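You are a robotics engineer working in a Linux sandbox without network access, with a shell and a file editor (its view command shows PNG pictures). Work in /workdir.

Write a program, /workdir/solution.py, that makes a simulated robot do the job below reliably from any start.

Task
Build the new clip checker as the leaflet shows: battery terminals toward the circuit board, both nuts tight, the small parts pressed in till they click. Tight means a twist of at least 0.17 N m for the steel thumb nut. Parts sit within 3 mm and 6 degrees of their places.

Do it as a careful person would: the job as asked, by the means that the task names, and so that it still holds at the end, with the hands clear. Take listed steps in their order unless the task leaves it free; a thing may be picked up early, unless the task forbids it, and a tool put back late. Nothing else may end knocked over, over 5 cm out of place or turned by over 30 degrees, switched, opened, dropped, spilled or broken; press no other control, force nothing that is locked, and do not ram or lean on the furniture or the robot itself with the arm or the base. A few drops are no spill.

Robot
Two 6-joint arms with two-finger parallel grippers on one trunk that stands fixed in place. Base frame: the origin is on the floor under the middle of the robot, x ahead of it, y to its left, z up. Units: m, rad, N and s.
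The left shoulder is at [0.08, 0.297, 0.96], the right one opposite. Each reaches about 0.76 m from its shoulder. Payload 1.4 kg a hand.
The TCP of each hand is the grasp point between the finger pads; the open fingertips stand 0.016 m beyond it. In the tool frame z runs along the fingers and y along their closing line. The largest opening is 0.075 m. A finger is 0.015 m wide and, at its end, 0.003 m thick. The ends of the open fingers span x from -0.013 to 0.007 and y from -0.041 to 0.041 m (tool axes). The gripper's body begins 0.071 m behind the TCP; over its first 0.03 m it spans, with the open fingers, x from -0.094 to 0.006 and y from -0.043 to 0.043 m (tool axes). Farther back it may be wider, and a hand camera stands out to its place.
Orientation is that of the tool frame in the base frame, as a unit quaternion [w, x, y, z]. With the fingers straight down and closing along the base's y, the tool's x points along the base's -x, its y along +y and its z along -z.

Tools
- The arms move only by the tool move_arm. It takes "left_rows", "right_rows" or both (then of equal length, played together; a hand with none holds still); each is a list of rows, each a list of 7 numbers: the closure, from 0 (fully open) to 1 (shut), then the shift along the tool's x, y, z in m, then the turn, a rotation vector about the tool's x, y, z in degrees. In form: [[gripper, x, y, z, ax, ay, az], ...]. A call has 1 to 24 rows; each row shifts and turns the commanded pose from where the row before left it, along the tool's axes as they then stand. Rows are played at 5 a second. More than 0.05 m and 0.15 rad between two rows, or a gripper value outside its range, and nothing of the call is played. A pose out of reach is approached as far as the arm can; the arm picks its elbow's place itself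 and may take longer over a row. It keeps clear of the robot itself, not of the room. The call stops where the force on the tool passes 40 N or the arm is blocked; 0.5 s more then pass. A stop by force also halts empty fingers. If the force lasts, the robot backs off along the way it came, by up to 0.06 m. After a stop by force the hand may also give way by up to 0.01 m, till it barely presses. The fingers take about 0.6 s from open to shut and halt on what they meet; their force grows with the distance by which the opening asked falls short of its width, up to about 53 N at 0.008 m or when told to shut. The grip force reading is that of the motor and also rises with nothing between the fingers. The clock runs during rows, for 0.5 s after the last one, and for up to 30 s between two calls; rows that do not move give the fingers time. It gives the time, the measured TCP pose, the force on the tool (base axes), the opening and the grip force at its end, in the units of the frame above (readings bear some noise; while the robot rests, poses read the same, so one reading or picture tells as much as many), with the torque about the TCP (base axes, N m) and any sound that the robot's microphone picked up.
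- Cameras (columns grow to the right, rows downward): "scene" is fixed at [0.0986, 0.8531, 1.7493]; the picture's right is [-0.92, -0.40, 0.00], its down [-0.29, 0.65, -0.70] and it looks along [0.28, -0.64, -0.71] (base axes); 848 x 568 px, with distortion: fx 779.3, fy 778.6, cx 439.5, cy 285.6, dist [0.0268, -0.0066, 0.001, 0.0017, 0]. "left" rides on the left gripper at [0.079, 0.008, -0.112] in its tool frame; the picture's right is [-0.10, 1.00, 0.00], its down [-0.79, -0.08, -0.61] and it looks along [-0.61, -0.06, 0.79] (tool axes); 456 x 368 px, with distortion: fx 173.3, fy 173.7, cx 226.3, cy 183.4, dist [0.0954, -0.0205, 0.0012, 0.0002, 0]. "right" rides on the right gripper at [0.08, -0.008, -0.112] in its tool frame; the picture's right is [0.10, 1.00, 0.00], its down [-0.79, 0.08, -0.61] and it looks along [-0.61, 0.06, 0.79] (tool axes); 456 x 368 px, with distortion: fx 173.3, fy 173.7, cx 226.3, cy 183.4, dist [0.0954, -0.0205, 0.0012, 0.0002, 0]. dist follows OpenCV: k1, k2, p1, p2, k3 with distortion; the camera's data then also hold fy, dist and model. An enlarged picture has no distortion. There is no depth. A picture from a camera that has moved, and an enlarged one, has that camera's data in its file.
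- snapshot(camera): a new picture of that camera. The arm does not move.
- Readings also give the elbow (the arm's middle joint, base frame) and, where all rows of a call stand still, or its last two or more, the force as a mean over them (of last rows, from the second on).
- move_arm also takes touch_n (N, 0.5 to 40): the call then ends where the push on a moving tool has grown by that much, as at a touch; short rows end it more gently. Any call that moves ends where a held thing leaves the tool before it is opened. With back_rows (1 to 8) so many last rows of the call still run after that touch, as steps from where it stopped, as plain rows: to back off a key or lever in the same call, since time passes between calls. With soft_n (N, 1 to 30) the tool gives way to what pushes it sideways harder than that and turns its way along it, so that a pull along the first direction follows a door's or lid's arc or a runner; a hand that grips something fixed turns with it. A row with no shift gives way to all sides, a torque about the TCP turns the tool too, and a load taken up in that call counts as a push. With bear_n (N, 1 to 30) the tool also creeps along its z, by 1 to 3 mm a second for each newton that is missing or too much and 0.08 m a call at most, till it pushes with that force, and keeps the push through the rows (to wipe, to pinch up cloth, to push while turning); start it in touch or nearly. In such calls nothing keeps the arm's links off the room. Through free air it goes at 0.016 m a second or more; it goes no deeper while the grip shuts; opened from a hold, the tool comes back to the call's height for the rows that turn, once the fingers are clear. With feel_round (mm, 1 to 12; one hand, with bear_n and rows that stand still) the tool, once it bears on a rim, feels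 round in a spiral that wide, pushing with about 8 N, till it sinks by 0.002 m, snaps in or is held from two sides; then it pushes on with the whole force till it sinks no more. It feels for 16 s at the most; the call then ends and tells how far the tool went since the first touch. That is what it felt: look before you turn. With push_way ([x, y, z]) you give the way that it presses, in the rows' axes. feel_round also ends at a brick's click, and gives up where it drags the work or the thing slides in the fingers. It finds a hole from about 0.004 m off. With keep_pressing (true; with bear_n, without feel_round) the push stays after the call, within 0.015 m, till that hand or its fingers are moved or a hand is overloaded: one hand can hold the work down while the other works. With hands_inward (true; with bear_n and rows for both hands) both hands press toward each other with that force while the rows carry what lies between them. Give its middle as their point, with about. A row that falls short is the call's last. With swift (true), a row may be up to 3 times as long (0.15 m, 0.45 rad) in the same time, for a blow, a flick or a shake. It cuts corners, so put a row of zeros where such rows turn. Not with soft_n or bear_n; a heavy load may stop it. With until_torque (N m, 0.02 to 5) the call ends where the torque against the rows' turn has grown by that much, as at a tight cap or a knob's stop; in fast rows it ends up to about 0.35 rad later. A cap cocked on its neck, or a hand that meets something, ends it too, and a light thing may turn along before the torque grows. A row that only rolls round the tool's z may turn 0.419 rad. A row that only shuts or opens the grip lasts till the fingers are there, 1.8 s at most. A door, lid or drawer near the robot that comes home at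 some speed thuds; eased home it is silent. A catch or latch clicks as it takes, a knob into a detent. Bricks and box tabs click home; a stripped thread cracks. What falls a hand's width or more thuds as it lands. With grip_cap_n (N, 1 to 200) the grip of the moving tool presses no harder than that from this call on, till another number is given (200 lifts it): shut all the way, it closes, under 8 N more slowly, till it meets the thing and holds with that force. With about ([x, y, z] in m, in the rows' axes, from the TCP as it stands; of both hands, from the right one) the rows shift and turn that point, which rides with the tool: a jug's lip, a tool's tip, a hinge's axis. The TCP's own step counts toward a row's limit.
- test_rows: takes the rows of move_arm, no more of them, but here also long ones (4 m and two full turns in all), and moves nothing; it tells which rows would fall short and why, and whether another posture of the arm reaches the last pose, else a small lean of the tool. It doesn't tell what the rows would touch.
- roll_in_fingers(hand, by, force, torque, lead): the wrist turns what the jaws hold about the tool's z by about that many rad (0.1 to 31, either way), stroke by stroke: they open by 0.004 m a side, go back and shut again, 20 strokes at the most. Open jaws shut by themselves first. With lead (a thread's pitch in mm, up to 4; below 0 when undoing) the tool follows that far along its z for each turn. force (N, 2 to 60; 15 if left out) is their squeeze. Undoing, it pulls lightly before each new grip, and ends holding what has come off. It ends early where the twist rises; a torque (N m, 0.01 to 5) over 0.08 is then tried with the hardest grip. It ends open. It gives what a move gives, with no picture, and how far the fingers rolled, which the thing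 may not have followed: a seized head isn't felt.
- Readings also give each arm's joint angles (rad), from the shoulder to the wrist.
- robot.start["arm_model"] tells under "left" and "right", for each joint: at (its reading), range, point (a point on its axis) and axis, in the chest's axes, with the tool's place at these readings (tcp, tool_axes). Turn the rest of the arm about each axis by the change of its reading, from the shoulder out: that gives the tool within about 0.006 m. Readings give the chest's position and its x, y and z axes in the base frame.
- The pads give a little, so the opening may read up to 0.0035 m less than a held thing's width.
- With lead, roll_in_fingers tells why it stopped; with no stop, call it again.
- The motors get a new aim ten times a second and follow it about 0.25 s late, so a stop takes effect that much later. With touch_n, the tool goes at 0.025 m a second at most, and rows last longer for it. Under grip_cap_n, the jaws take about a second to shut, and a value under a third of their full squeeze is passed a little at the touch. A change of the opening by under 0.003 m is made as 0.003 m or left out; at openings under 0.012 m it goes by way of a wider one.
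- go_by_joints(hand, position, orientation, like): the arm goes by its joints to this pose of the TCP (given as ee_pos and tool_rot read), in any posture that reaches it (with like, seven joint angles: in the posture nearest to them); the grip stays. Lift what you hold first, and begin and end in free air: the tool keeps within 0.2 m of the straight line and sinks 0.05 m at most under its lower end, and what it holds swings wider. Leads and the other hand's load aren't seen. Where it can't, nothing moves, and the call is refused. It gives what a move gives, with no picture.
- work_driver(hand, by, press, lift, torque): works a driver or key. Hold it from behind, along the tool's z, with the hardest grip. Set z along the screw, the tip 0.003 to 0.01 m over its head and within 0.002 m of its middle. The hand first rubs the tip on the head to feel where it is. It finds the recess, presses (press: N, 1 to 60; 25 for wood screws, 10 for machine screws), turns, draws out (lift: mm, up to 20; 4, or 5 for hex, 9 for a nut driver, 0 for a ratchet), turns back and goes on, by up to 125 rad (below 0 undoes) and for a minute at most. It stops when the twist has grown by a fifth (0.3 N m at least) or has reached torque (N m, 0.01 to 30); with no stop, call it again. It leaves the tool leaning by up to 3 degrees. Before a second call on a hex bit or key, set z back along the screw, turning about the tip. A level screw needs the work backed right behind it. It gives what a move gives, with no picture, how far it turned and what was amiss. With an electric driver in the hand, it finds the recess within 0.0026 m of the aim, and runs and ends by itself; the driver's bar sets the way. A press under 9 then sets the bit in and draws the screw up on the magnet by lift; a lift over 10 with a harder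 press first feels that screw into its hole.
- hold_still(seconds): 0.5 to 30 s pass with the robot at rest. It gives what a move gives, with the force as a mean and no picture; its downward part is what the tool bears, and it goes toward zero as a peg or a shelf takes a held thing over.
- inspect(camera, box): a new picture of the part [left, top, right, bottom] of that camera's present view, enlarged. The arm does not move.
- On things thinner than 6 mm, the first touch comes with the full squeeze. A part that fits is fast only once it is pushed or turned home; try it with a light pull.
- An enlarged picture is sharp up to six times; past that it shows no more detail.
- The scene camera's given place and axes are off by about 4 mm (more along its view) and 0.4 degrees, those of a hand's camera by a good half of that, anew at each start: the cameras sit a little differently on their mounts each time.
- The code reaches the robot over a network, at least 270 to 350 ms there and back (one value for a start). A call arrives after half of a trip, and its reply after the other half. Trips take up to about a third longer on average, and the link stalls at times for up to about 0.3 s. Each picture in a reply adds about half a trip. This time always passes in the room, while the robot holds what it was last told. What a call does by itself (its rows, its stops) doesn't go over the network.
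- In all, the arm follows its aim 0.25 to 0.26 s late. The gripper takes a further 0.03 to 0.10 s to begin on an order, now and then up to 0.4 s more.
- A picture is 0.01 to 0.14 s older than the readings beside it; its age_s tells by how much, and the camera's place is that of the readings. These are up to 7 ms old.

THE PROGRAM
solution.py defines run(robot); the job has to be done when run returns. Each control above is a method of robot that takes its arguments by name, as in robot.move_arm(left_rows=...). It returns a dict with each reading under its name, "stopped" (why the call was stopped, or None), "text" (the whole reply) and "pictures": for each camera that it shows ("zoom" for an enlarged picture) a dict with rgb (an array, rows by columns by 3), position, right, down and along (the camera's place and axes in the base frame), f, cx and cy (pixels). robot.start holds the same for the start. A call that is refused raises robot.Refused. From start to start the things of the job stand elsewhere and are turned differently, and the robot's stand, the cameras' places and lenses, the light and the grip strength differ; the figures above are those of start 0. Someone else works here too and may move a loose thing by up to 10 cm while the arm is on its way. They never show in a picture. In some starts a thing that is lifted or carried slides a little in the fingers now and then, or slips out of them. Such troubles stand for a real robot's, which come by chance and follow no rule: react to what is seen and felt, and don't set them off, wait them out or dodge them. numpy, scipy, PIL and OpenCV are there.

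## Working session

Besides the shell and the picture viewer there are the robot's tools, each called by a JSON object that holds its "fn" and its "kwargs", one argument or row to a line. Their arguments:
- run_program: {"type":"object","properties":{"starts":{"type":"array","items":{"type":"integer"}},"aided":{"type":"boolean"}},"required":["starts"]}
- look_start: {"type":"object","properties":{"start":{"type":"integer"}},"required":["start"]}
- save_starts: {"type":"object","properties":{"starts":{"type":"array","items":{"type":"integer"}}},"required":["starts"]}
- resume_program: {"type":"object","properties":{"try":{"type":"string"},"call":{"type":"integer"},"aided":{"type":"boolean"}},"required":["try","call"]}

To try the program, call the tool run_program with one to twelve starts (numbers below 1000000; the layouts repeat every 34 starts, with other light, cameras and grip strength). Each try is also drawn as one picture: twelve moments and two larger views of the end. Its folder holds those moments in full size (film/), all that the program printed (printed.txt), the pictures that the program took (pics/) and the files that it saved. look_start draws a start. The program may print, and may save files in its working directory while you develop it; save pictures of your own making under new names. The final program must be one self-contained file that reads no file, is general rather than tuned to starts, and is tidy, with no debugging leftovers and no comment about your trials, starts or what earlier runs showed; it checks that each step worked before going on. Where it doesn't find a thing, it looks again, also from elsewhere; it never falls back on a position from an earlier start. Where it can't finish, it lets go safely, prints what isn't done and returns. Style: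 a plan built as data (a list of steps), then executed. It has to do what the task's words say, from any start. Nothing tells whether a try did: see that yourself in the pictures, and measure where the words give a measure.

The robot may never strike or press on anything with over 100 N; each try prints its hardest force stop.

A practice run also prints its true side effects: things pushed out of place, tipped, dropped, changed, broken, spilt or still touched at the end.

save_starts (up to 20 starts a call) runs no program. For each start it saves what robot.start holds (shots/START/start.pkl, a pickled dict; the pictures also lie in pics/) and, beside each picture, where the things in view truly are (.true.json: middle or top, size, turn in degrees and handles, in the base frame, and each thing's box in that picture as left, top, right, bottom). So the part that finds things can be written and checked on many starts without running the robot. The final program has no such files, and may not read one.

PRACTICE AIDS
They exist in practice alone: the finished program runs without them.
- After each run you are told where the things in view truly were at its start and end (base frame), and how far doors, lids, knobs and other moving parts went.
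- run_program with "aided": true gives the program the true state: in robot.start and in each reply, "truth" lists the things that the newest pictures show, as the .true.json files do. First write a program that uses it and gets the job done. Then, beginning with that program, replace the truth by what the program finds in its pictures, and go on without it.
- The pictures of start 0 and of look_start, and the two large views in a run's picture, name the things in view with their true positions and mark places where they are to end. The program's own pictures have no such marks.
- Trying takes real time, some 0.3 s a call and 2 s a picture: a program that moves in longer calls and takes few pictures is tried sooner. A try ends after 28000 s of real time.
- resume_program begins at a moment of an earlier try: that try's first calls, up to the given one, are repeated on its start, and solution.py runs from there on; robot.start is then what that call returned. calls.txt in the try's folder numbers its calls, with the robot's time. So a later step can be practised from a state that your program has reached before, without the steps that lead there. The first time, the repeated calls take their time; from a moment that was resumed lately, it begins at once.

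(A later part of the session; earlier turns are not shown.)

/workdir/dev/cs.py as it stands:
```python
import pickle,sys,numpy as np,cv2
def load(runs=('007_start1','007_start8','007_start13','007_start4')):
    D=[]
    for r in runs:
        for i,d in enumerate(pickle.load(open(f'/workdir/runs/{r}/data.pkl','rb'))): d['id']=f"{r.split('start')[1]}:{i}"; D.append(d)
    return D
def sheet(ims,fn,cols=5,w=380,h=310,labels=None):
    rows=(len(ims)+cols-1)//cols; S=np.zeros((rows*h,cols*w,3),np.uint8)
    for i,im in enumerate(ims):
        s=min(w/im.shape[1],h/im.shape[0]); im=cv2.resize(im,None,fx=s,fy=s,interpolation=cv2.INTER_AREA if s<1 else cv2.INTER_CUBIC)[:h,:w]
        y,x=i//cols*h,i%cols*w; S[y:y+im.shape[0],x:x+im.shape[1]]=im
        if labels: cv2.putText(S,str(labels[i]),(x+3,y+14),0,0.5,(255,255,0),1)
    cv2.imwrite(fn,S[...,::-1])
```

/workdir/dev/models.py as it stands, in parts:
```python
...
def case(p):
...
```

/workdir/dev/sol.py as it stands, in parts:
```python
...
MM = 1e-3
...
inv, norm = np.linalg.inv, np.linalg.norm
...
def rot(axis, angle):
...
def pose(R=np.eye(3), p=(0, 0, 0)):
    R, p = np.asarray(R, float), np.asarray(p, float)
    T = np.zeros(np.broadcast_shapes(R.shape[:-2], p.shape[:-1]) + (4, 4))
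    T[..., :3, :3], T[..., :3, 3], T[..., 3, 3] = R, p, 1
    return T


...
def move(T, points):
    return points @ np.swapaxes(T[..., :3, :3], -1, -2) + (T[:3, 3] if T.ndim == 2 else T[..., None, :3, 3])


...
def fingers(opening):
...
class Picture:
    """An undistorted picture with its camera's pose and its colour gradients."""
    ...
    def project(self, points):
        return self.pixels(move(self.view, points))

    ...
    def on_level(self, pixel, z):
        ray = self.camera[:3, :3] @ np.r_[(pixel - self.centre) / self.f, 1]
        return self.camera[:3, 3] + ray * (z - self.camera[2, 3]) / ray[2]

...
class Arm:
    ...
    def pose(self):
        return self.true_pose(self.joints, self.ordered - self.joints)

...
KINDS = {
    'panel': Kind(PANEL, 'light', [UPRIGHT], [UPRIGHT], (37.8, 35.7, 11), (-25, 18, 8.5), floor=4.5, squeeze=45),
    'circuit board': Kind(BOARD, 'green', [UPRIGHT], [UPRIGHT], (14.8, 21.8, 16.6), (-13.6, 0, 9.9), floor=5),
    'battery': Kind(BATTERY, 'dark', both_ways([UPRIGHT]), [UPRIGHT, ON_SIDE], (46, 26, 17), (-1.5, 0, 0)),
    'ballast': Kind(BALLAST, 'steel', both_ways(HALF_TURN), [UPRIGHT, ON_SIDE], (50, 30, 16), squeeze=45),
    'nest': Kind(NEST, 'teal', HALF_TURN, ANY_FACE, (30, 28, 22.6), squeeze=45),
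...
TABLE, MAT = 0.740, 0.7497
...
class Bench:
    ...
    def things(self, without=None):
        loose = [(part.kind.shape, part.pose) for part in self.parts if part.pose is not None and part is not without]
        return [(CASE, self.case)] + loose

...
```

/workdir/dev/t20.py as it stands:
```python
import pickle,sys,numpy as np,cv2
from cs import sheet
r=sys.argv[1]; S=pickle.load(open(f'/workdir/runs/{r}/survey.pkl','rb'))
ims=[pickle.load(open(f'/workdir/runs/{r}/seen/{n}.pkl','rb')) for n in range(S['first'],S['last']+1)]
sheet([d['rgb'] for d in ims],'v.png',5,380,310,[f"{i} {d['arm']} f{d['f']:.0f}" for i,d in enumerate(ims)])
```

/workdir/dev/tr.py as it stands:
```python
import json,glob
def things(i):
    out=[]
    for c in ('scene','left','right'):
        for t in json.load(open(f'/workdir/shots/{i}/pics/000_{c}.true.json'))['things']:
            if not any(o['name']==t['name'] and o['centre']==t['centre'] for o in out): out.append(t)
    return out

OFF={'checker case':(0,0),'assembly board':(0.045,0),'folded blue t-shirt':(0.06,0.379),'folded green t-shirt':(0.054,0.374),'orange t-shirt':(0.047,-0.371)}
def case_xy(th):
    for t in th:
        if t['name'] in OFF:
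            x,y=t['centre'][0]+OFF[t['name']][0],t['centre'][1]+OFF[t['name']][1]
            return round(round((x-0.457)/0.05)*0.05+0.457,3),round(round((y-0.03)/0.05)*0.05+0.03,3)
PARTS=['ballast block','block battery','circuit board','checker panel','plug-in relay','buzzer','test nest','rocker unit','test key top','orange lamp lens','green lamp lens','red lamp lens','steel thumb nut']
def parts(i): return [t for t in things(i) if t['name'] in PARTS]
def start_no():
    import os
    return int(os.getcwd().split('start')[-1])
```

View /workdir/dev/v.png

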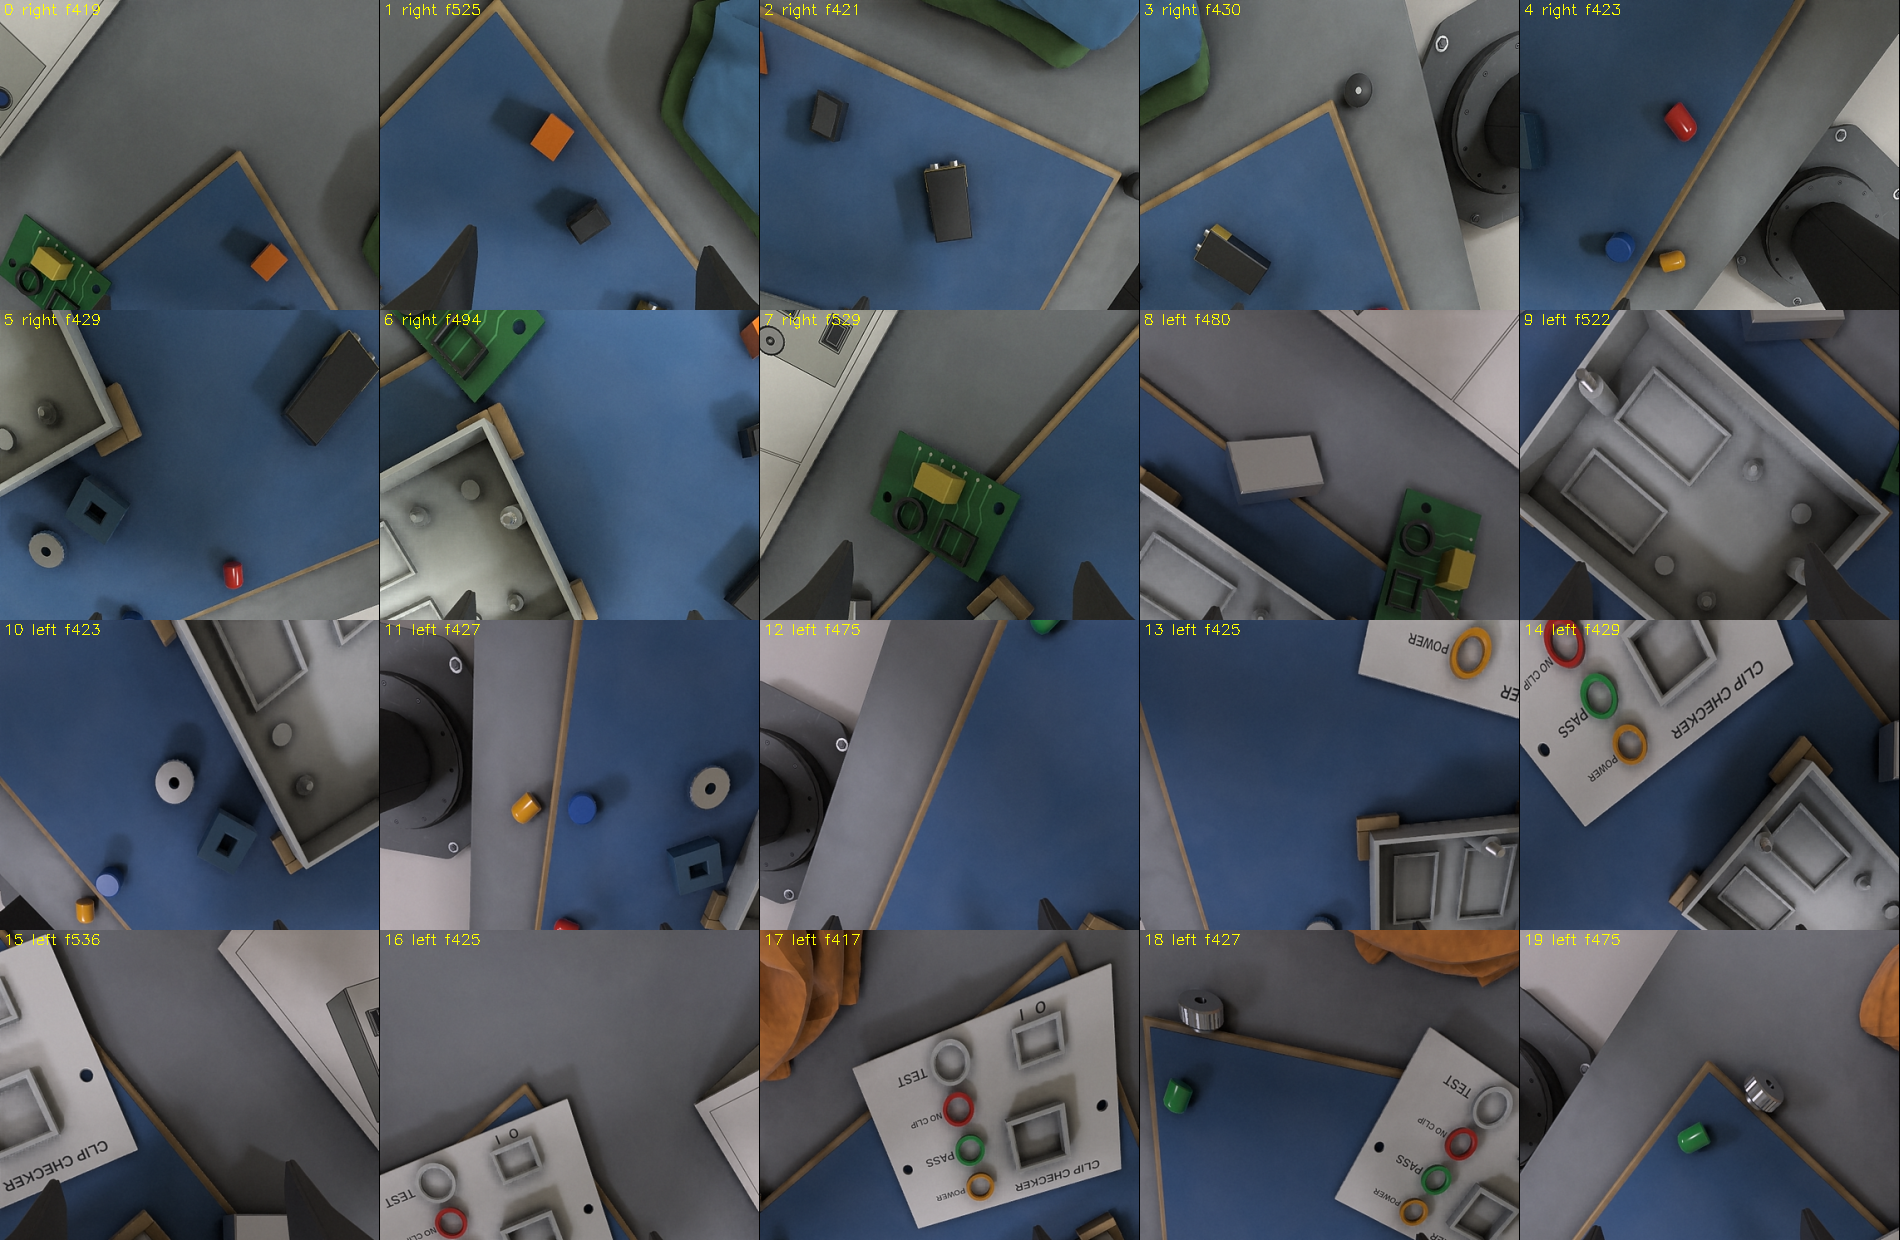

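{"fn": "run_program", "kwargs": {
  "starts": [0,1,4,5,8,10,11,12,15]
}}

```text
start 0: the program ran to its end; ended at 175 s after 95 calls; force stops 0; side effects: none; picture: runs/011_start0/film.png
truly, at the start (base frame, m): ballast block middle [0.632, -0.11, 0.753], turned 3.0 degrees; block battery middle [0.561, -0.128, 0.758], turned 147.0 degrees; circuit board middle [0.547, -0.058, 0.759], turned -90.0 degrees; checker panel middle [0.566, 0.278, 0.757], turned -109.0 degrees; plug-in relay middle [0.317, -0.144, 0.759], turned -108.0 degrees; buzzer middle [0.611, 0.091, 0.758], turned 40.0 degrees; test nest middle [0.342, 0.232, 0.761], turned 103.0 degrees; rocker unit middle [0.292, -0.074, 0.749], turned 141.0 degrees; test key top middle [0.595, 0.023, 0.758], turned -43.0 degrees; orange lamp lens middle [0.407, 0.136, 0.757], turned -77.0 degrees; green lamp lens middle [0.313, -0.017, 0.757], turned 136.0 degrees; red lamp lens middle [0.386, -0.11, 0.757], turned -57.0 degrees; steel thumb nut middle [0.358, 0.022, 0.757], turned -37.0 degrees; steel thumb nut middle [0.415, 0.185, 0.757], turned -142.0 degrees; folded blue t-shirt middle [0.447, -0.299, 0.77], turned -89.0 degrees; folded green t-shirt middle [0.453, -0.293, 0.75], turned -91.0 degrees
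truly, at the end (base frame, m): ballast block middle [0.632, -0.11, 0.753], turned 3.0 degrees; block battery middle [0.561, -0.128, 0.758], turned 147.0 degrees; circuit board middle [0.547, -0.058, 0.759], turned -90.0 degrees; checker panel middle [0.566, 0.278, 0.757], turned -109.0 degrees; plug-in relay middle [0.317, -0.144, 0.759], turned -108.0 degrees; buzzer middle [0.611, 0.091, 0.758], turned 40.0 degrees; test nest middle [0.342, 0.232, 0.761], turned 103.0 degrees; rocker unit middle [0.292, -0.074, 0.749], turned 141.0 degrees; orange lamp lens middle [0.407, 0.136, 0.757], turned -77.0 degrees; green lamp lens middle [0.313, -0.017, 0.757], turned 136.0 degrees; red lamp lens middle [0.386, -0.11, 0.757], turned -57.0 degrees; steel thumb nut middle [0.358, 0.022, 0.757], turned -37.0 degrees; steel thumb nut middle [0.415, 0.185, 0.757], turned -142.0 degrees; orange t-shirt middle [0.46, 0.451, 0.77], its own corners (two of the hem, then the upper outer ends) [[0.407, 0.433, 0.741], [0.419, 0.496, 0.741], [0.448, 0.548, 0.741], [0.506, 0.43, 0.745]], the middle of its top edge [0.45, 0.504, 0.771], 21% lying open; assembly board middle [0.462, 0.08, 0.751], turned -90.0 degrees; checker case middle [0.507, 0.08, 0.777], turned -90.0 degrees
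truly, parts that move: sample box right lid wing turns from 90 (shut) to 0 (open) degrees: 0 at the start, 0 to 0 on the way, 0 at the end

start 1: the program ran to its end; ended at 171 s after 93 calls; force stops 0; side effects: none; picture: runs/011_start1/film.png
truly, at the start (base frame, m): ballast block middle [0.239, -0.073, 0.753], turned 37.0 degrees; block battery middle [0.485, -0.082, 0.758], turned -179.0 degrees; circuit board middle [0.578, -0.037, 0.757], turned 34.0 degrees; checker panel middle [0.472, 0.213, 0.757], turned 0.0 degrees; plug-in relay middle [0.519, -0.195, 0.759], turned -10.0 degrees; buzzer middle [0.353, -0.129, 0.758], turned 144.0 degrees; test nest middle [0.297, 0.199, 0.761], turned 92.0 degrees; rocker unit middle [0.361, 0.063, 0.759], turned -136.0 degrees; test key top middle [0.268, 0.107, 0.758], turned -20.0 degrees; orange lamp lens middle [0.283, -0.145, 0.757], turned 151.0 degrees; green lamp lens middle [0.584, -0.252, 0.747], turned 131.0 degrees; red lamp lens middle [0.398, -0.167, 0.757], turned -23.0 degrees; steel thumb nut middle [0.491, 0.299, 0.747], turned 174.0 degrees; steel thumb nut middle [0.346, 0.171, 0.757], turned 126.0 degrees; folded blue t-shirt middle [0.397, -0.349, 0.77], turned -89.0 degrees; folded green t-shirt middle [0.403, -0.344, 0.75], turned -91.0 degrees
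truly, at the end (base frame, m): ballast block middle [0.239, -0.073, 0.753], turned 37.0 degrees; block battery middle [0.485, -0.082, 0.758], turned -179.0 degrees; circuit board middle [0.578, -0.037, 0.757], turned 34.0 degrees; checker panel middle [0.472, 0.213, 0.757], turned 0.0 degrees; plug-in relay middle [0.519, -0.195, 0.759], turned -10.0 degrees; buzzer middle [0.353, -0.129, 0.758], turned 144.0 degrees; test nest middle [0.297, 0.199, 0.761], turned 92.0 degrees; rocker unit middle [0.361, 0.063, 0.759], turned -136.0 degrees; test key top middle [0.268, 0.107, 0.758], turned -20.0 degrees; orange lamp lens middle [0.283, -0.145, 0.757], turned 151.0 degrees; green lamp lens middle [0.584, -0.252, 0.747], turned 131.0 degrees; red lamp lens middle [0.398, -0.167, 0.757], turned -23.0 degrees; steel thumb nut middle [0.491, 0.299, 0.747], turned 174.0 degrees; steel thumb nut middle [0.346, 0.171, 0.757], turned 126.0 degrees; orange t-shirt middle [0.411, 0.401, 0.77], its own corners (two of the hem, then the upper outer ends) [[0.357, 0.383, 0.741], [0.369, 0.446, 0.741], [0.398, 0.497, 0.741], [0.457, 0.379, 0.745]], the middle of its top edge [0.4, 0.454, 0.771], 21% lying open; assembly board middle [0.412, 0.03, 0.751], turned -90.0 degrees
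truly, parts that move: sample box lid flap turns from 90 (shut) to 0 (open) degrees: 0 at the start, 0 to 0 on the way, 0 at the end

start 4: the program ran to its end; ended at 179 s after 94 calls; force stops 0; side effects: none; picture: runs/011_start4/film.png
truly, at the start (base frame, m): ballast block middle [0.536, -0.11, 0.748], turned 94.0 degrees; block battery middle [0.363, -0.13, 0.758], turned -98.0 degrees; circuit board middle [0.447, -0.058, 0.759], turned -90.0 degrees; checker panel middle [0.442, 0.24, 0.757], turned -174.0 degrees; plug-in relay middle [0.193, 0.181, 0.749], turned 176.0 degrees; buzzer middle [0.221, -0.142, 0.758], turned -76.0 degrees; test nest middle [0.237, 0.344, 0.757], turned 105.0 degrees; rocker unit middle [0.54, 0.082, 0.751], turned 16.0 degrees; test key top middle [0.301, -0.136, 0.758], turned -93.0 degrees; orange lamp lens middle [0.225, 0.115, 0.757], turned 144.0 degrees; green lamp lens middle [0.197, 0.24, 0.749], turned 19.0 degrees; red lamp lens middle [0.577, 0.058, 0.747], turned -140.0 degrees; steel thumb nut middle [0.285, 0.15, 0.757], turned 65.0 degrees; steel thumb nut middle [0.265, -0.042, 0.757], turned -42.0 degrees; assembly board middle [0.362, 0.08, 0.751], turned -90.0 degrees; checker case middle [0.407, 0.08, 0.777], turned -90.0 degrees
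truly, at the end (base frame, m): ballast block middle [0.536, -0.11, 0.748], turned 94.0 degrees; block battery middle [0.363, -0.13, 0.758], turned -98.0 degrees; circuit board middle [0.447, -0.058, 0.759], turned -90.0 degrees; checker panel middle [0.442, 0.24, 0.757], turned -174.0 degrees; plug-in relay middle [0.193, 0.181, 0.749], turned 176.0 degrees; test nest middle [0.237, 0.344, 0.757], turned 105.0 degrees; rocker unit middle [0.54, 0.082, 0.751], turned 16.0 degrees; test key top middle [0.301, -0.136, 0.758], turned -93.0 degrees; orange lamp lens middle [0.225, 0.115, 0.757], turned 144.0 degrees; green lamp lens middle [0.197, 0.24, 0.749], turned 19.0 degrees; red lamp lens middle [0.577, 0.058, 0.747], turned -140.0 degrees; steel thumb nut middle [0.285, 0.15, 0.757], turned 65.0 degrees; steel thumb nut middle [0.265, -0.042, 0.757], turned -42.0 degrees; orange t-shirt middle [0.361, 0.451, 0.77], its own corners (two of the hem, then the upper outer ends) [[0.307, 0.433, 0.741], [0.319, 0.496, 0.741], [0.348, 0.547, 0.741], [0.407, 0.429, 0.745]], the middle of its top edge [0.35, 0.504, 0.771], 21% lying open; assembly board middle [0.362, 0.08, 0.751], turned -90.0 degrees; checker case middle [0.407, 0.08, 0.777], turned -90.0 degrees
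truly, parts that move: sample box lid flap turns from 90 (shut) to 0 (open) degrees: 0 at the start, 0 to 0 on the way, 0 at the end

start 5: the program ran to its end; ended at 171 s after 94 calls; force stops 0; side effects: none; picture: runs/011_start5/film.png
truly, at the start (base frame, m): ballast block middle [0.562, -0.166, 0.758], turned 145.0 degrees; block battery middle [0.465, -0.181, 0.758], turned 137.0 degrees; circuit board middle [0.679, -0.107, 0.757], turned -96.0 degrees; checker panel middle [0.572, 0.213, 0.757], turned 0.0 degrees; plug-in relay middle [0.341, -0.24, 0.749], turned 156.0 degrees; buzzer middle [0.486, -0.079, 0.758], turned -139.0 degrees; test nest middle [0.412, -0.052, 0.761], turned 100.0 degrees; rocker unit middle [0.439, 0.262, 0.759], turned -66.0 degrees; test key top middle [0.427, 0.179, 0.758], turned -40.0 degrees; orange lamp lens middle [0.644, 0.02, 0.757], turned 82.0 degrees; green lamp lens middle [0.453, -0.128, 0.757], turned 81.0 degrees; red lamp lens middle [0.453, 0.0, 0.757], turned 74.0 degrees; steel thumb nut middle [0.363, 0.043, 0.757], turned 40.0 degrees; steel thumb nut middle [0.384, -0.158, 0.757], turned 16.0 degrees; assembly board middle [0.512, 0.03, 0.751], turned -90.0 degrees; folded blue t-shirt middle [0.497, -0.349, 0.77], turned -89.0 degrees
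truly, at the end (base frame, m): ballast block middle [0.562, -0.166, 0.758], turned 145.0 degrees; block battery middle [0.465, -0.181, 0.758], turned 137.0 degrees; circuit board middle [0.679, -0.107, 0.757], turned -96.0 degrees; checker panel middle [0.572, 0.213, 0.757], turned 0.0 degrees; plug-in relay middle [0.341, -0.24, 0.749], turned 156.0 degrees; buzzer middle [0.486, -0.079, 0.758], turned -139.0 degrees; test nest middle [0.412, -0.052, 0.761], turned 100.0 degrees; rocker unit middle [0.439, 0.262, 0.759], turned -66.0 degrees; test key top middle [0.427, 0.179, 0.758], turned -40.0 degrees; orange lamp lens middle [0.644, 0.02, 0.757], turned 82.0 degrees; green lamp lens middle [0.453, -0.128, 0.757], turned 81.0 degrees; steel thumb nut middle [0.363, 0.043, 0.757], turned 40.0 degrees; steel thumb nut middle [0.384, -0.158, 0.757], turned 16.0 degrees; orange t-shirt middle [0.511, 0.401, 0.77], its own corners (two of the hem, then the upper outer ends) [[0.457, 0.383, 0.741], [0.469, 0.446, 0.741], [0.498, 0.497, 0.741], [0.557, 0.379, 0.745]], the middle of its top edge [0.5, 0.454, 0.771], 21% lying open; assembly board middle [0.512, 0.03, 0.751], turned -90.0 degrees; checker case middle [0.557, 0.03, 0.777], turned -90.0 degrees
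truly, parts that move: sample box lid flap turns from 90 (shut) to 0 (open) degrees: 0 at the start, 0 to 0 on the way, 0 at the end

start 8: the program ran to its end; ended at 163 s after 94 calls; force stops 0; side effects: none; picture: runs/011_start8/film.png
truly, at the start (base frame, m): ballast block middle [0.245, 0.074, 0.754], turned -4.0 degrees; block battery middle [0.303, 0.143, 0.758], turned 65.0 degrees; circuit board middle [0.497, -0.008, 0.759], turned -90.0 degrees; checker panel middle [0.45, 0.336, 0.757], turned 0.0 degrees; plug-in relay middle [0.356, 0.001, 0.759], turned 149.0 degrees; buzzer middle [0.589, -0.124, 0.748], turned -95.0 degrees; test nest middle [0.544, 0.113, 0.761], turned 92.0 degrees; rocker unit middle [0.349, 0.145, 0.759], turned -90.0 degrees; test key top middle [0.247, 0.027, 0.748], turned -76.0 degrees; orange lamp lens middle [0.285, -0.047, 0.757], turned 92.0 degrees; green lamp lens middle [0.586, 0.054, 0.747], turned -51.0 degrees; red lamp lens middle [0.243, -0.061, 0.747], turned -105.0 degrees; steel thumb nut middle [0.265, 0.245, 0.757], turned -105.0 degrees; steel thumb nut middle [0.29, 0.417, 0.747], turned 24.0 degrees; orange t-shirt middle [0.41, 0.501, 0.77], its own corners (two of the hem, then the upper outer ends) [[0.357, 0.483, 0.741], [0.369, 0.546, 0.741], [0.398, 0.598, 0.741], [0.456, 0.48, 0.745]], the middle of its top edge [0.4, 0.554, 0.771], 21% lying open; assembly board middle [0.412, 0.13, 0.751], turned -90.0 degrees
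truly, at the end (base frame, m): ballast block middle [0.245, 0.074, 0.754], turned -4.0 degrees; block battery middle [0.303, 0.143, 0.758], turned 65.0 degrees; circuit board middle [0.497, -0.008, 0.759], turned -90.0 degrees; checker panel middle [0.45, 0.336, 0.757], turned 0.0 degrees; plug-in relay middle [0.356, 0.001, 0.759], turned 149.0 degrees; buzzer middle [0.589, -0.124, 0.748], turned -95.0 degrees; test nest middle [0.544, 0.113, 0.761], turned 92.0 degrees; rocker unit middle [0.349, 0.145, 0.759], turned -90.0 degrees; test key top middle [0.247, 0.027, 0.748], turned -76.0 degrees; orange lamp lens middle [0.285, -0.047, 0.757], turned 92.0 degrees; green lamp lens middle [0.586, 0.054, 0.747], turned -51.0 degrees; red lamp lens middle [0.243, -0.061, 0.747], turned -105.0 degrees; steel thumb nut middle [0.265, 0.245, 0.757], turned -105.0 degrees; steel thumb nut middle [0.29, 0.417, 0.747], turned 24.0 degrees; orange t-shirt middle [0.41, 0.501, 0.77], its own corners (two of the hem, then the upper outer ends) [[0.357, 0.483, 0.741], [0.369, 0.546, 0.741], [0.398, 0.598, 0.741], [0.456, 0.48, 0.745]], the middle of its top edge [0.4, 0.554, 0.771], 21% lying open; sample box lid flap middle [0.402, 0.691, 0.741], turned to 0.0 degrees (shut 90.0, open 0.0)
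truly, parts that move: sample box lid flap turns from 90 (shut) to 0 (open) degrees: 0 at the start, 0 to 0 on the way, 0 at the end

start 10: the program ran to its end; ended at 163 s after 93 calls; force stops 0; side effects: none; picture: runs/011_start10/film.png
truly, at the start (base frame, m): ballast block middle [0.526, -0.239, 0.754], turned 123.0 degrees; block battery middle [0.415, -0.171, 0.758], turned 113.0 degrees; circuit board middle [0.538, -0.134, 0.756], turned 23.0 degrees; checker panel middle [0.422, 0.163, 0.757], turned 0.0 degrees; plug-in relay middle [0.298, -0.217, 0.759], turned -25.0 degrees; buzzer middle [0.273, -0.107, 0.758], turned -149.0 degrees; test nest middle [0.287, -0.025, 0.761], turned -104.0 degrees; rocker unit middle [0.535, 0.088, 0.747], turned 96.0 degrees; test key top middle [0.251, -0.187, 0.758], turned 138.0 degrees; orange lamp lens middle [0.196, -0.098, 0.747], turned 155.0 degrees; green lamp lens middle [0.229, 0.002, 0.757], turned -160.0 degrees; red lamp lens middle [0.295, -0.168, 0.757], turned -4.0 degrees; steel thumb nut middle [0.313, 0.13, 0.757], turned -11.0 degrees; steel thumb nut middle [0.248, 0.269, 0.747], turned 124.0 degrees; checker case middle [0.407, -0.02, 0.777], turned -90.0 degrees; assembly board middle [0.362, -0.02, 0.751], turned -90.0 degrees
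truly, at the end (base frame, m): ballast block middle [0.526, -0.239, 0.754], turned 123.0 degrees; block battery middle [0.415, -0.171, 0.758], turned 113.0 degrees; circuit board middle [0.538, -0.134, 0.756], turned 23.0 degrees; checker panel middle [0.422, 0.163, 0.757], turned 0.0 degrees; plug-in relay middle [0.298, -0.217, 0.759], turned -25.0 degrees; buzzer middle [0.273, -0.107, 0.758], turned -149.0 degrees; test nest middle [0.287, -0.025, 0.761], turned -104.0 degrees; rocker unit middle [0.535, 0.088, 0.747], turned 96.0 degrees; test key top middle [0.251, -0.187, 0.758], turned 138.0 degrees; orange lamp lens middle [0.196, -0.098, 0.747], turned 155.0 degrees; green lamp lens middle [0.229, 0.002, 0.757], turned -160.0 degrees; red lamp lens middle [0.295, -0.168, 0.757], turned -4.0 degrees; steel thumb nut middle [0.313, 0.13, 0.757], turned -11.0 degrees; steel thumb nut middle [0.248, 0.269, 0.747], turned 124.0 degrees; orange t-shirt middle [0.361, 0.351, 0.77], its own corners (two of the hem, then the upper outer ends) [[0.307, 0.333, 0.741], [0.319, 0.396, 0.741], [0.348, 0.447, 0.741], [0.407, 0.329, 0.745]], the middle of its top edge [0.35, 0.404, 0.771], 21% lying open; folded blue t-shirt middle [0.347, -0.399, 0.77], turned -89.0 degrees

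start 11: the program ran to its end; ended at 161 s after 94 calls; force stops 0; side effects: none; picture: runs/011_start11/film.png
truly, at the start (base frame, m): ballast block middle [0.585, -0.118, 0.753], turned 127.0 degrees; block battery middle [0.243, -0.088, 0.754], turned 146.0 degrees; circuit board middle [0.497, -0.058, 0.759], turned -90.0 degrees; checker panel middle [0.472, 0.263, 0.757], turned 0.0 degrees; plug-in relay middle [0.546, 0.164, 0.759], turned -117.0 degrees; buzzer middle [0.24, 0.08, 0.748], turned -36.0 degrees; test nest middle [0.364, 0.006, 0.761], turned 54.0 degrees; rocker unit middle [0.387, -0.082, 0.759], turned -133.0 degrees; test key top middle [0.332, 0.115, 0.758], turned 30.0 degrees; orange lamp lens middle [0.408, -0.145, 0.757], turned 102.0 degrees; green lamp lens middle [0.328, -0.05, 0.757], turned 115.0 degrees; red lamp lens middle [0.271, -0.023, 0.757], turned -147.0 degrees; steel thumb nut middle [0.321, 0.367, 0.747], turned 148.0 degrees; steel thumb nut middle [0.246, 0.126, 0.748], turned 37.0 degrees; folded blue t-shirt middle [0.397, -0.299, 0.77], turned -89.0 degrees; folded green t-shirt middle [0.403, -0.293, 0.75], turned -91.0 degrees
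truly, at the end (base frame, m): ballast block middle [0.585, -0.118, 0.753], turned 127.0 degrees; block battery middle [0.243, -0.088, 0.754], turned 146.0 degrees; circuit board middle [0.497, -0.058, 0.759], turned -90.0 degrees; checker panel middle [0.472, 0.263, 0.757], turned 0.0 degrees; plug-in relay middle [0.546, 0.164, 0.759], turned -117.0 degrees; buzzer middle [0.24, 0.08, 0.748], turned -36.0 degrees; test nest middle [0.364, 0.006, 0.761], turned 54.0 degrees; rocker unit middle [0.387, -0.082, 0.759], turned -133.0 degrees; test key top middle [0.332, 0.115, 0.758], turned 30.0 degrees; orange lamp lens middle [0.408, -0.145, 0.757], turned 102.0 degrees; green lamp lens middle [0.328, -0.05, 0.757], turned 115.0 degrees; red lamp lens middle [0.271, -0.023, 0.757], turned -147.0 degrees; steel thumb nut middle [0.321, 0.367, 0.747], turned 148.0 degrees; steel thumb nut middle [0.246, 0.126, 0.748], turned 37.0 degrees; orange t-shirt middle [0.41, 0.451, 0.77], its own corners (two of the hem, then the upper outer ends) [[0.357, 0.433, 0.741], [0.369, 0.496, 0.741], [0.398, 0.548, 0.741], [0.456, 0.43, 0.745]], the middle of its top edge [0.4, 0.504, 0.771], 21% lying open; assembly board middle [0.412, 0.08, 0.751], turned -90.0 degrees

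start 12: the program ran to its end; ended at 172 s after 94 calls; force stops 0; side effects: none; picture: runs/011_start12/film.png
truly, at the start (base frame, m): ballast block middle [0.627, -0.033, 0.755], turned -151.0 degrees; block battery middle [0.6, -0.278, 0.758], turned -120.0 degrees; circuit board middle [0.307, -0.28, 0.759], turned -93.0 degrees; checker panel middle [0.576, 0.136, 0.757], turned -163.0 degrees; plug-in relay middle [0.371, 0.008, 0.759], turned -169.0 degrees; buzzer middle [0.322, -0.21, 0.758], turned -155.0 degrees; test nest middle [0.367, 0.052, 0.761], turned -111.0 degrees; rocker unit middle [0.483, -0.218, 0.759], turned -34.0 degrees; test key top middle [0.366, -0.152, 0.758], turned -139.0 degrees; orange lamp lens middle [0.466, -0.298, 0.757], turned 127.0 degrees; green lamp lens middle [0.523, -0.302, 0.757], turned 130.0 degrees; red lamp lens middle [0.593, -0.143, 0.757], turned 161.0 degrees; steel thumb nut middle [0.323, -0.1, 0.757], turned -12.0 degrees; steel thumb nut middle [0.399, 0.197, 0.747], turned 26.0 degrees; assembly board middle [0.462, -0.07, 0.751], turned -90.0 degrees; orange t-shirt middle [0.46, 0.301, 0.77], its own corners (two of the hem, then the upper outer ends) [[0.407, 0.283, 0.741], [0.419, 0.346, 0.741], [0.448, 0.398, 0.741], [0.506, 0.28, 0.745]], the middle of its top edge [0.45, 0.354, 0.771], 21% lying open
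truly, at the end (base frame, m): ballast block middle [0.627, -0.033, 0.755], turned -151.0 degrees; block battery middle [0.6, -0.278, 0.758], turned -120.0 degrees; circuit board middle [0.307, -0.28, 0.759], turned -93.0 degrees; checker panel middle [0.576, 0.136, 0.757], turned -163.0 degrees; plug-in relay middle [0.371, 0.008, 0.759], turned -169.0 degrees; buzzer middle [0.322, -0.21, 0.758], turned -155.0 degrees; test nest middle [0.367, 0.052, 0.761], turned -111.0 degrees; rocker unit middle [0.483, -0.218, 0.759], turned -34.0 degrees; test key top middle [0.366, -0.152, 0.758], turned -139.0 degrees; orange lamp lens middle [0.466, -0.298, 0.757], turned 127.0 degrees; green lamp lens middle [0.523, -0.302, 0.757], turned 130.0 degrees; red lamp lens middle [0.593, -0.143, 0.757], turned 161.0 degrees; steel thumb nut middle [0.323, -0.1, 0.757], turned -12.0 degrees; steel thumb nut middle [0.399, 0.197, 0.747], turned 26.0 degrees; orange t-shirt middle [0.46, 0.301, 0.77], its own corners (two of the hem, then the upper outer ends) [[0.407, 0.283, 0.741], [0.419, 0.346, 0.741], [0.448, 0.398, 0.741], [0.506, 0.28, 0.745]], the middle of its top edge [0.45, 0.354, 0.771], 21% lying open; assembly board middle [0.462, -0.07, 0.751], turned -90.0 degrees
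truly, parts that move: sample box right lid wing turns from 90 (shut) to 0 (open) degrees: 0 at the start, 0 to 0 on the way, 0 at the end; sample box right back ear turns from 90 (shut) to 0 (open) degrees: 0 at the start, 0 to 0 on the way, 0 at the end

start 15: the program ran to its end; ended at 165 s after 92 calls; force stops 0; side effects: none; picture: runs/011_start15/film.png
truly, at the start (base frame, m): ballast block middle [0.242, -0.22, 0.752], turned -100.0 degrees; block battery middle [0.258, -0.129, 0.758], turned -23.0 degrees; circuit board middle [0.529, -0.169, 0.759], turned 100.0 degrees; checker panel middle [0.469, 0.181, 0.757], turned 30.0 degrees; plug-in relay middle [0.337, -0.116, 0.759], turned -50.0 degrees; buzzer middle [0.386, -0.261, 0.758], turned -134.0 degrees; test nest middle [0.364, 0.03, 0.761], turned 42.0 degrees; rocker unit middle [0.312, -0.183, 0.759], turned 68.0 degrees; test key top middle [0.45, -0.166, 0.758], turned 139.0 degrees; orange lamp lens middle [0.536, -0.298, 0.747], turned 174.0 degrees; green lamp lens middle [0.586, -0.054, 0.749], turned -20.0 degrees; red lamp lens middle [0.385, -0.185, 0.757], turned -26.0 degrees; steel thumb nut middle [0.249, 0.055, 0.75], turned -32.0 degrees; steel thumb nut middle [0.299, 0.206, 0.757], turned -86.0 degrees; assembly board middle [0.412, -0.02, 0.751], turned -90.0 degrees; checker case middle [0.457, -0.02, 0.777], turned -90.0 degrees
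truly, at the end (base frame, m): ballast block middle [0.242, -0.22, 0.752], turned -100.0 degrees; block battery middle [0.258, -0.129, 0.758], turned -23.0 degrees; circuit board middle [0.529, -0.169, 0.759], turned 100.0 degrees; checker panel middle [0.469, 0.181, 0.757], turned 30.0 degrees; plug-in relay middle [0.337, -0.116, 0.759], turned -50.0 degrees; buzzer middle [0.386, -0.261, 0.758], turned -134.0 degrees; test nest middle [0.364, 0.03, 0.761], turned 42.0 degrees; rocker unit middle [0.312, -0.183, 0.759], turned 68.0 degrees; test key top middle [0.45, -0.166, 0.758], turned 139.0 degrees; orange lamp lens middle [0.536, -0.298, 0.747], turned 174.0 degrees; green lamp lens middle [0.586, -0.054, 0.749], turned -20.0 degrees; red lamp lens middle [0.385, -0.185, 0.757], turned -26.0 degrees; steel thumb nut middle [0.249, 0.055, 0.75], turned -32.0 degrees; steel thumb nut middle [0.299, 0.206, 0.757], turned -86.0 degrees; orange t-shirt middle [0.411, 0.351, 0.77], its own corners (two of the hem, then the upper outer ends) [[0.357, 0.333, 0.741], [0.369, 0.396, 0.741], [0.398, 0.447, 0.741], [0.457, 0.329, 0.745]], the middle of its top edge [0.4, 0.404, 0.771], 21% lying open; assembly board middle [0.412, -0.02, 0.751], turned -90.0 degrees
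truly, parts that move: sample box lid flap turns from 90 (shut) to 0 (open) degrees: 0 at the start, 0 to 0 on the way, 0 at the end; sample box lid turns from 90 (shut) to 0 (open) degrees: 0 at the start, 0 to 0 on the way, 0 at the end
```

```bash
cd /workdir/runs
for d in 011_*; do echo $d; grep -E "case pics|trouble|Error|TEXT" $d/log.txt | cut -c1-150; grep calibrated $d/log.txt | sed -E 's/.*calibrated ([a-z]+ [0-9]+) rms (\[[^]]*\]) faults \[([^]]*)\] mount (\[[^]]*\]) case (\[[^]]*\]).*/\1 \2 F \3 M \4 \5/' | awk '{printf "%s\n",$0}' | tr -s ' ' | cut -c1-330; done
```

```text
011_start0
[0s c1] fit1 case pics [1] share 0.58 len 3480 at [504.8  88.4 751.8] tilt 1.1
left 11 [0.64 0.68 0.97 2.4 3.88 3.39] F -6.68 0.56 -1.03 -21.48 -13.11 -14.02 0. 14.5 -17.07 59.57 -50.66 -0. 0.1 -0.72 0.67 -1.39 2.22 0.28 -0. -0. 2.23 0.41 0.44 2.76 1.09 5.27 0.23 M [-0.87 -0.79 2.59 1.98 2.89 -4.41] [513.61 79.18 749.7 ]
right 10 [1.58 1.15 1.71 3.98 8.48 2.79] F -14.37 4.75 4.37 -66.59 -4.85 71.24 0. -5.85 -30.04 61.66 65.96 0. -2.3 1.49 -1.36 0.18 -0.11 -0.39 -12.95 -1.68 -0.57 1.02 -0.3 -0.45 -1.64 2.92 1.49 M [ 1.78 1.6 0.41 0.41 3.65 -2.59] [513.61 79.18 749.7 ]
011_start1
[0s c1] fit1 case pics [1] share 0.52 len 3812 at [464.7   9.5 766.6] tilt 3.8
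left 11 [0.53 0.43 0.53 3.02 2.76 2.52] F 0.87 -1.34 -7.99 65.91 22.44 46.46 0. 21.41 -10.84 161.02 64.29 -0. 0.78 0.66 -0.62 -0.57 1.42 -0.71 0.01 0.01 -1.66 -0.9 0.26 2.74 2.14 0.54 -0.98 M [ 1.17 -0.63 3.37 0.99 3.01 -2.21] [445.38 28.48 749.7 ]
right 11 [0.45 0.72 0.84 2.58 3.23 2.85] F -11.29 -10.17 1.29 6. 15.54 -34.42 0. 23.67 -4.6 109.59 38.54 0. 0.11 0.14 -0.06 0.53 1.07 -0.27 -13.87 2.79 -4.68 -1.08 2.16 -1.49 -2.4 -0.06 -0.97 M [-0.99 0.55 3.29 0.77 -1.04 2.7 ] [445.38 28.48 749.7 ]
011_start10
[0s c1] fit1 case pics [1] share 0.62 len 3702 at [406.8 -17.2 749.3] tilt 0.6
left 11 [0.72 0.42 0.78 3.86 3.31 1.48] F -2.1 -0.79 10.77 -16.36 -15.26 -6.19 0. 5.84 5.73 83.24 69.68 -0. -0.99 0.38 0.61 0.97 0.13 -0.01 -0.01 -0.01 2.93 -1.87 -1.66 2.6 0.46 -0.24 0.33 M [-2.36 -0.68 0.23 -2.51 0.53 -4.49] [406.95 -25.15 749.7 ]
right 11 [0.63 0.53 0.69 3.01 3.71 2.29] F -6.6 7.87 4.48 14.51 32.19 7.83 -0. -12.27 18.9 62. 9.91 0. -2.04 1.47 0.34 1.98 -0.32 -0.54 1.68 0.14 -0.78 -2.05 0.39 -1.02 -0.93 -2.02 0.11 M [ 4.16 0.86 -1.28 2.34 2.81 1.63] [406.95 -25.15 749.7 ]
011_start11
[0s c1] fit1 case pics [1] share 0.57 len 3889 at [458.5 111.8 744.3] tilt 5.7
left 11 [0.53 0.54 0.42 2.4 3.23 1.99] F 1.57 -1.7 -8.81 -82.35 -44.5 26.81 -0. 21.58 -13.19 132.97 81.99 -0. -0.88 -0.12 0.66 0.82 -0.09 -0.02 -0. -0. 2.65 -0.98 -1.3 2.7 1.2 -4.78 -0.39 M [ 5.02 -1.2 1.06 -0.03 1.93 0.22] [477.52 67.21 749.7 ]
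right 11 [0.33 0.5 0.43 3.15 2.34 1.38] F -23.78 -10.18 0.29 20.04 -2.84 -54.72 0. 22.25 -19.88 91.18 129.78 -0. -0.96 0.11 0.52 -0.12 0.89 -0.17 14.67 -2.77 -4.56 -2.12 0.36 -1.64 1.33 -3.17 -1.16 M [-2.34 -0.99 3.95 0.96 0.34 -0.39] [477.52 67.21 749.7 ]
011_start12
[0s c1] fit1 case pics [1] share 0.58 len 2945 at [499.5 -68.7 740.5] tilt 1.9
left 11 [0.74 0.32 1.06 2.57 4.15 1.9 ] F 2.71 -1.28 11.07 -48.24 19.72 -11.43 0. 3.58 -10.22 108.88 22. -0. -0.47 0.28 -0.11 0.75 0.4 -0.28 -0. -0. 2.81 0.33 -0.15 3.16 2.05 2.31 0.25 M [ 1.57 1.84 -4.93 -1.13 4.42 0.76] [516.34 -70.28 749.7 ]
right 11 [0.58 0.68 0.93 1.54 2.78 3.21] F -24.62 2.53 8.03 7.05 -19.63 -86.85 0. 2.39 -14.72 58.44 18.78 0. -0.75 -0.16 -0.39 -0.02 1.19 -0.56 9.42 6.97 -0.21 0.75 1.15 0.45 -1.96 0.18 -1.91 M [-3.09 0.92 -0.56 -0.61 1.22 1.8 ] [516.34 -70.28 749.7 ]
011_start15
[0s c1] fit1 case pics [1] share 0.54 len 3619 at [466.4 -35.9 762.7] tilt 3.5
left 11 [0.65 0.33 0.47 2.16 2.55 2.11] F -2.05 -7.72 -1.39 53.74 -0.91 36.03 -0. 24.6 -16.43 129.6 82.87 -0. -0.16 0.16 -1.12 -0.73 0.94 -0.13 -0. -0. -2.85 -0.78 -0.72 1.95 0.92 0.92 -0.65 M [ 0.56 -0.44 1.21 -4. 2.85 0.82] [448.49 -24.04 749.7 ]
right 11 [0.44 0.49 0.92 2.46 3.57 2.57] F -6.53 -1.37 6.68 31.19 16.55 -4.53 -0. 13.44 -16.81 114.66 -138.88 0. -1.59 -1.04 -0.46 0.2 0.58 0.63 -3.27 -2.78 -2.19 -0.84 0.99 0.29 -2.74 -0.56 -0.21 M [-0.78 -1.2 -0.4 -1.03 0.4 -0.93] [448.49 -24.04 749.7 ]
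011_start4
[0s c1] fit1 case pics [1] share 0.56 len 3679 at [406.3  70.  751.1] tilt 1.9
left 11 [0.38 0.33 0.44 2.24 3.32 1.78] F -2.11 -14.34 5.63 -3.53 29.14 -23.25 0. 32.03 5.76 111.47 34.86 -0. -0.75 0.53 -0.54 0.66 0.5 0.29 0. 0. -0.36 -2. -0.97 0.42 1.96 1.69 0.59 M [ 3.3 -0.7 -1.1 -5.17 3.08 0.89] [409.08 85.2 749.7 ]
right 11 [0.55 0.49 0.7 2.39 2.68 2.18] F 5.54 -12.47 12.12 0.24 0.6 44.4 0. 25.18 -5.87 121.08 130.58 0. -0.27 -0.5 -0.44 -0.35 0.98 -0.17 6.22 -0.1 -0.78 -1.64 0.75 0.56 -1.65 -0.63 0.81 M [ 1.39 1.27 4.63 -2.22 3.71 0.14] [409.08 85.2 749.7 ]
011_start5
[0s c1] fit1 case pics [1] share 0.52 len 3038 at [560.9  29.1 752.8] tilt 1.0
left 11 [0.42 0.39 0.81 2.19 3.62 1.55] F 4.87 -3.32 10.25 1.74 -5.54 -43.7 0. 2.15 0.47 -1.7 -3.32 0. -0.47 0.78 -0.8 -0.35 0.24 -0.72 0. 0. -0.87 0.04 0.12 0.58 0.39 -0.05 0.88 M [ 2.07 -1.42 -2.34 0.22 3.4 -3.33] [552.11 26.28 749.7 ]
right 9 [1.29 1.3 0.42 1.47 1.05 1.5 ] F -26.18 4.64 -21.54 65.55 7.23 15.97 0. 21.05 -19.49 83.71 79.09 0. -1.02 -0.48 0.03 -0.49 0.38 -0.79 -4.54 4.71 -3.88 0.11 0.93 2.05 -0.83 -1.38 0.21 M [-3.19 -0.27 1.31 1.59 0.03 -0.17] [552.11 26.28 749.7 ]
011_start8
[0s c1] fit1 case pics [1] share 0.56 len 3927 at [458.1 130.5 749.3] tilt 0.8
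left 11 [0.5 0.33 0.47 2.25 3.09 2.16] F 4.09 -6.08 9.63 -28.03 7.66 24.98 0. 10.62 -9.25 120.39 10.29 -0. 0.35 -0.39 0.15 0.8 -0.15 -0.19 0. 0. 2.3 0.49 -0.6 2.18 2.56 0.28 -0.44 M [ 2.89 -0.54 -0.86 -4.24 0.41 -0.2 ] [459.91 127.25 749.7 ]
right 11 [0.56 0.61 0.49 2.07 2.43 2.27] F -7.81 -10.3 7.89 -18.16 18.5 -32.25 -0. 14.27 -2.26 59.74 82.92 -0. -0.97 -0.57 -0.73 0.16 0.32 0.11 -4.55 4.22 -2.3 0.15 -0.3 -0.19 -1.18 -2.38 -0.62 M [-1.33 2.2 3.11 -0.91 -0.1 2.74] [459.91 127.25 749.7 ]
```

```bash
cd /workdir/dev; cat > sv.py <<'E'
"""survey data helpers"""
import pickle,glob,sys,time,os
os.environ.setdefault('OMP_NUM_THREADS','1'); os.environ.setdefault('OPENBLAS_NUM_THREADS','1')
os.makedirs('/tmp/m',exist_ok=True); os.chdir('/tmp/m'); sys.path.insert(0,'/workdir/dev')
from sol import *
import tr
from cs import sheet
NAMES={'ballast block':'ballast','block battery':'battery','circuit board':'circuit board','checker panel':'panel','plug-in relay':'relay','buzzer':'buzzer','test nest':'nest','rocker unit':'rocker','test key top':'key top','orange lamp lens':'orange lens','green lamp lens':'green lens','red lamp lens':'red lens','steel thumb nut':'nut'}
RUNS={int(r.split('start')[1]):r for r in sorted(glob.glob('/workdir/runs/01[0-2]_start*')) if os.path.exists(r+'/survey.pkl')}
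def seen(run,n,white=None):
    d=pickle.load(open(f'{run}/seen/{n}.pkl','rb')); p=Picture(d['rgb'],d['f'],d['centre'],d['camera']); p.number=n; p.arm=d['arm']; p.tool=d['tool']; p.opening=d['opening']
    p.hand=(fingers(d['opening']),d['tool'])
    if white: p.white=white[d['arm']]
    return p
def truth(st,case):
    M=case@inv(pose(rot(2,-np.pi/2),[*tr.case_xy(tr.things(st)),MAT]))
    return [(NAMES[t['name']],move(M,np.array(t['centre'],float)),t) for t in tr.parts(st)]
def survey(st):
    S=pickle.load(open(RUNS[st]+'/survey.pkl','rb'))
    return S,[seen(RUNS[st],n,S['white']) for n in range(S['first'],S['last']+1)],truth(st,S['case'])
E
cat > t21.py <<'E'
from sv import *
def cornerness(p,size=5.5*MM,k=3):
    scale=p.scale(p.on_level(p.size/2,MAT))
    xx,yy,xy=((a*b).sum(2) for a,b in ((p.gx,p.gx),(p.gy,p.gy),(p.gx,p.gy)))
    m=xx+yy; w=m/(m+(k*p.noise)**2)**2
    xx,yy,xy=(cv2.GaussianBlur(t*w,(0,0),size*scale) for t in (xx,yy,xy))
    return ((xx+yy)/2-np.hypot((xx-yy)/2,xy))*scale
if __name__=='__main__':
  for st in RUNS:
    S,P,Tr=survey(st); out=[]
    C=[cornerness(p) for p in P]
    for name,c,t in Tr:
        best=[]
        for p,cm in zip(P,C):
            px=p.project(c)
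            if (px>20).all() and (px<p.size-20).all():
                x,y=px.astype(int); r=int(KINDS[name].shape.radius*p.scale(c)*0.8); best.append(cm[max(y-r,0):y+r,max(x-r,0):x+r].max())
        out.append(f"{name[:4]} {100*max(best or [0]):.0f}/{100*min(best or [0]):.0f}")
    print(st,'noise %.4f'%np.median([p.noise for p in P]),'bg %.1f'%(100*np.median([np.median(c) for c in C])),' '.join(out))
    if st==int(sys.argv[1]): sheet([np.where((c>0.05)[...,None],np.clip(p.rgb*0.6+np.stack([c*600,c*0,c*0],-1),0,255),p.rgb).astype(np.uint8) for p,c in zip(P,C)],'/workdir/dev/v.png',5,380,310)
E
python3 t21.py 10
```

```text
13 noise 0.0073 bg 1456.2 ball 51760/38581 batt 52455/46316 circ 71201/53884 pane 80848/70687 rela 62994/54983 buzz 66645/52002 nest 47360/42250 rock 76148/54460 key  38739/35771 oran 63907/42536 gree 72841/71577 red  64149/51496 nut 44351/40173 nut 35338/35338
6 noise 0.0108 bg 1638.8 ball 29757/29757 batt 46934/30694 circ 63513/56093 pane 69496/52863 rela 43833/35774 buzz 52559/52559 nest 44307/32230 rock 43836/41943 key  43065/31995 oran 64469/41622 gree 63923/46680 red  55408/44085 nut 74943/61930 nut 33609/31125
0 noise 0.0087 bg 1447.2 ball 61841/34941 batt 36761/34102 circ 72923/44625 pane 83454/69098 rela 63485/47469 buzz 30757/30757 nest 46189/41141 rock 79979/62536 key  43740/16104 oran 58463/32837 gree 65613/62341 red  68694/57630 nut 39620/39186 nut 47165/33554
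1 noise 0.0137 bg 1461.2 ball 38596/33892 batt 34010/26340 circ 50587/43950 pane 56521/43720 rela 41427/34085 buzz 47288/29022 nest 41889/28948 rock 40755/36274 key  48197/32001 oran 47103/35831 gree 43055/43055 red  48041/38153 nut 46941/27874 nut 38389/27506
10 noise 0.0115 bg 1691.8 ball 48823/29686 batt 43383/41481 circ 57616/57616 pane 68238/46294 rela 50788/37424 buzz 52178/46045 nest 50503/34860 rock 35779/25723 key  40089/27276 oran 62531/55009 gree 46774/38732 red  49451/40507 nut 38135/27544 nut 62679/60919
11 noise 0.0080 bg 1446.5 ball 58168/34823 batt 48487/48487 circ 69741/49247 pane 72501/57433 rela 63342/39214 buzz 61130/55483 nest 58018/42000 rock 67902/43343 key  51004/26829 oran 70216/60323 gree 67550/48045 red  62848/53934 nut 60739/60739 nut 52663/27353
12 noise 0.0145 bg 1588.0 ball 42449/19947 batt 38784/24206 circ 57538/53361 pane 69611/59954 rela 41157/38028 buzz 50076/42081 nest 40400/35410 rock 51497/37256 key  32907/21914 oran 56920/45777 gree 50084/26726 red  54657/37014 nut 35894/32158 nut 42700/35765
15 noise 0.0100 bg 1546.6 ball 46223/46223 batt 71918/54930 circ 70041/60739 pane 57633/44385 rela 47125/45688 buzz 65147/58113 nest 48390/45707 rock 62253/46096 key  45038/28746 oran 63552/61397 gree 61264/57188 red  58002/47151 nut 60996/41362 nut 37105/21091
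4 noise 0.0133 bg 1606.8 ball 39077/29874 batt 43506/29463 circ 54173/45906 pane 76605/55747 rela 65121/45175 buzz 47875/44069 nest 49580/49580 rock 55136/23388 key  36576/24113 oran 73006/46145 gree 71590/71498 red  35730/35730 nut 37353/34707 nut 31341/26457
5 noise 0.0094 bg 1460.7 ball 42392/28458 batt 47308/36042 circ 65335/62312 pane 71828/49403 rela 60782/60782 buzz 54690/44732 nest 41435/35513 rock 57016/40173 key  49631/28264 oran 59061/42401 gree 54147/41184 red  52766/45561 nut 43989/33937 nut 39368/36056
8 noise 0.0114 bg 1598.8 ball 56576/52934 batt 61587/38813 circ 69442/52047 pane 59482/50855 rela 49143/36965 buzz 59672/59672 nest 58911/30045 rock 39759/39759 key  48978/41130 oran 72171/64943 gree 46312/46312 red  63550/63550 nut 36816/36816 nut 50913/47599
```

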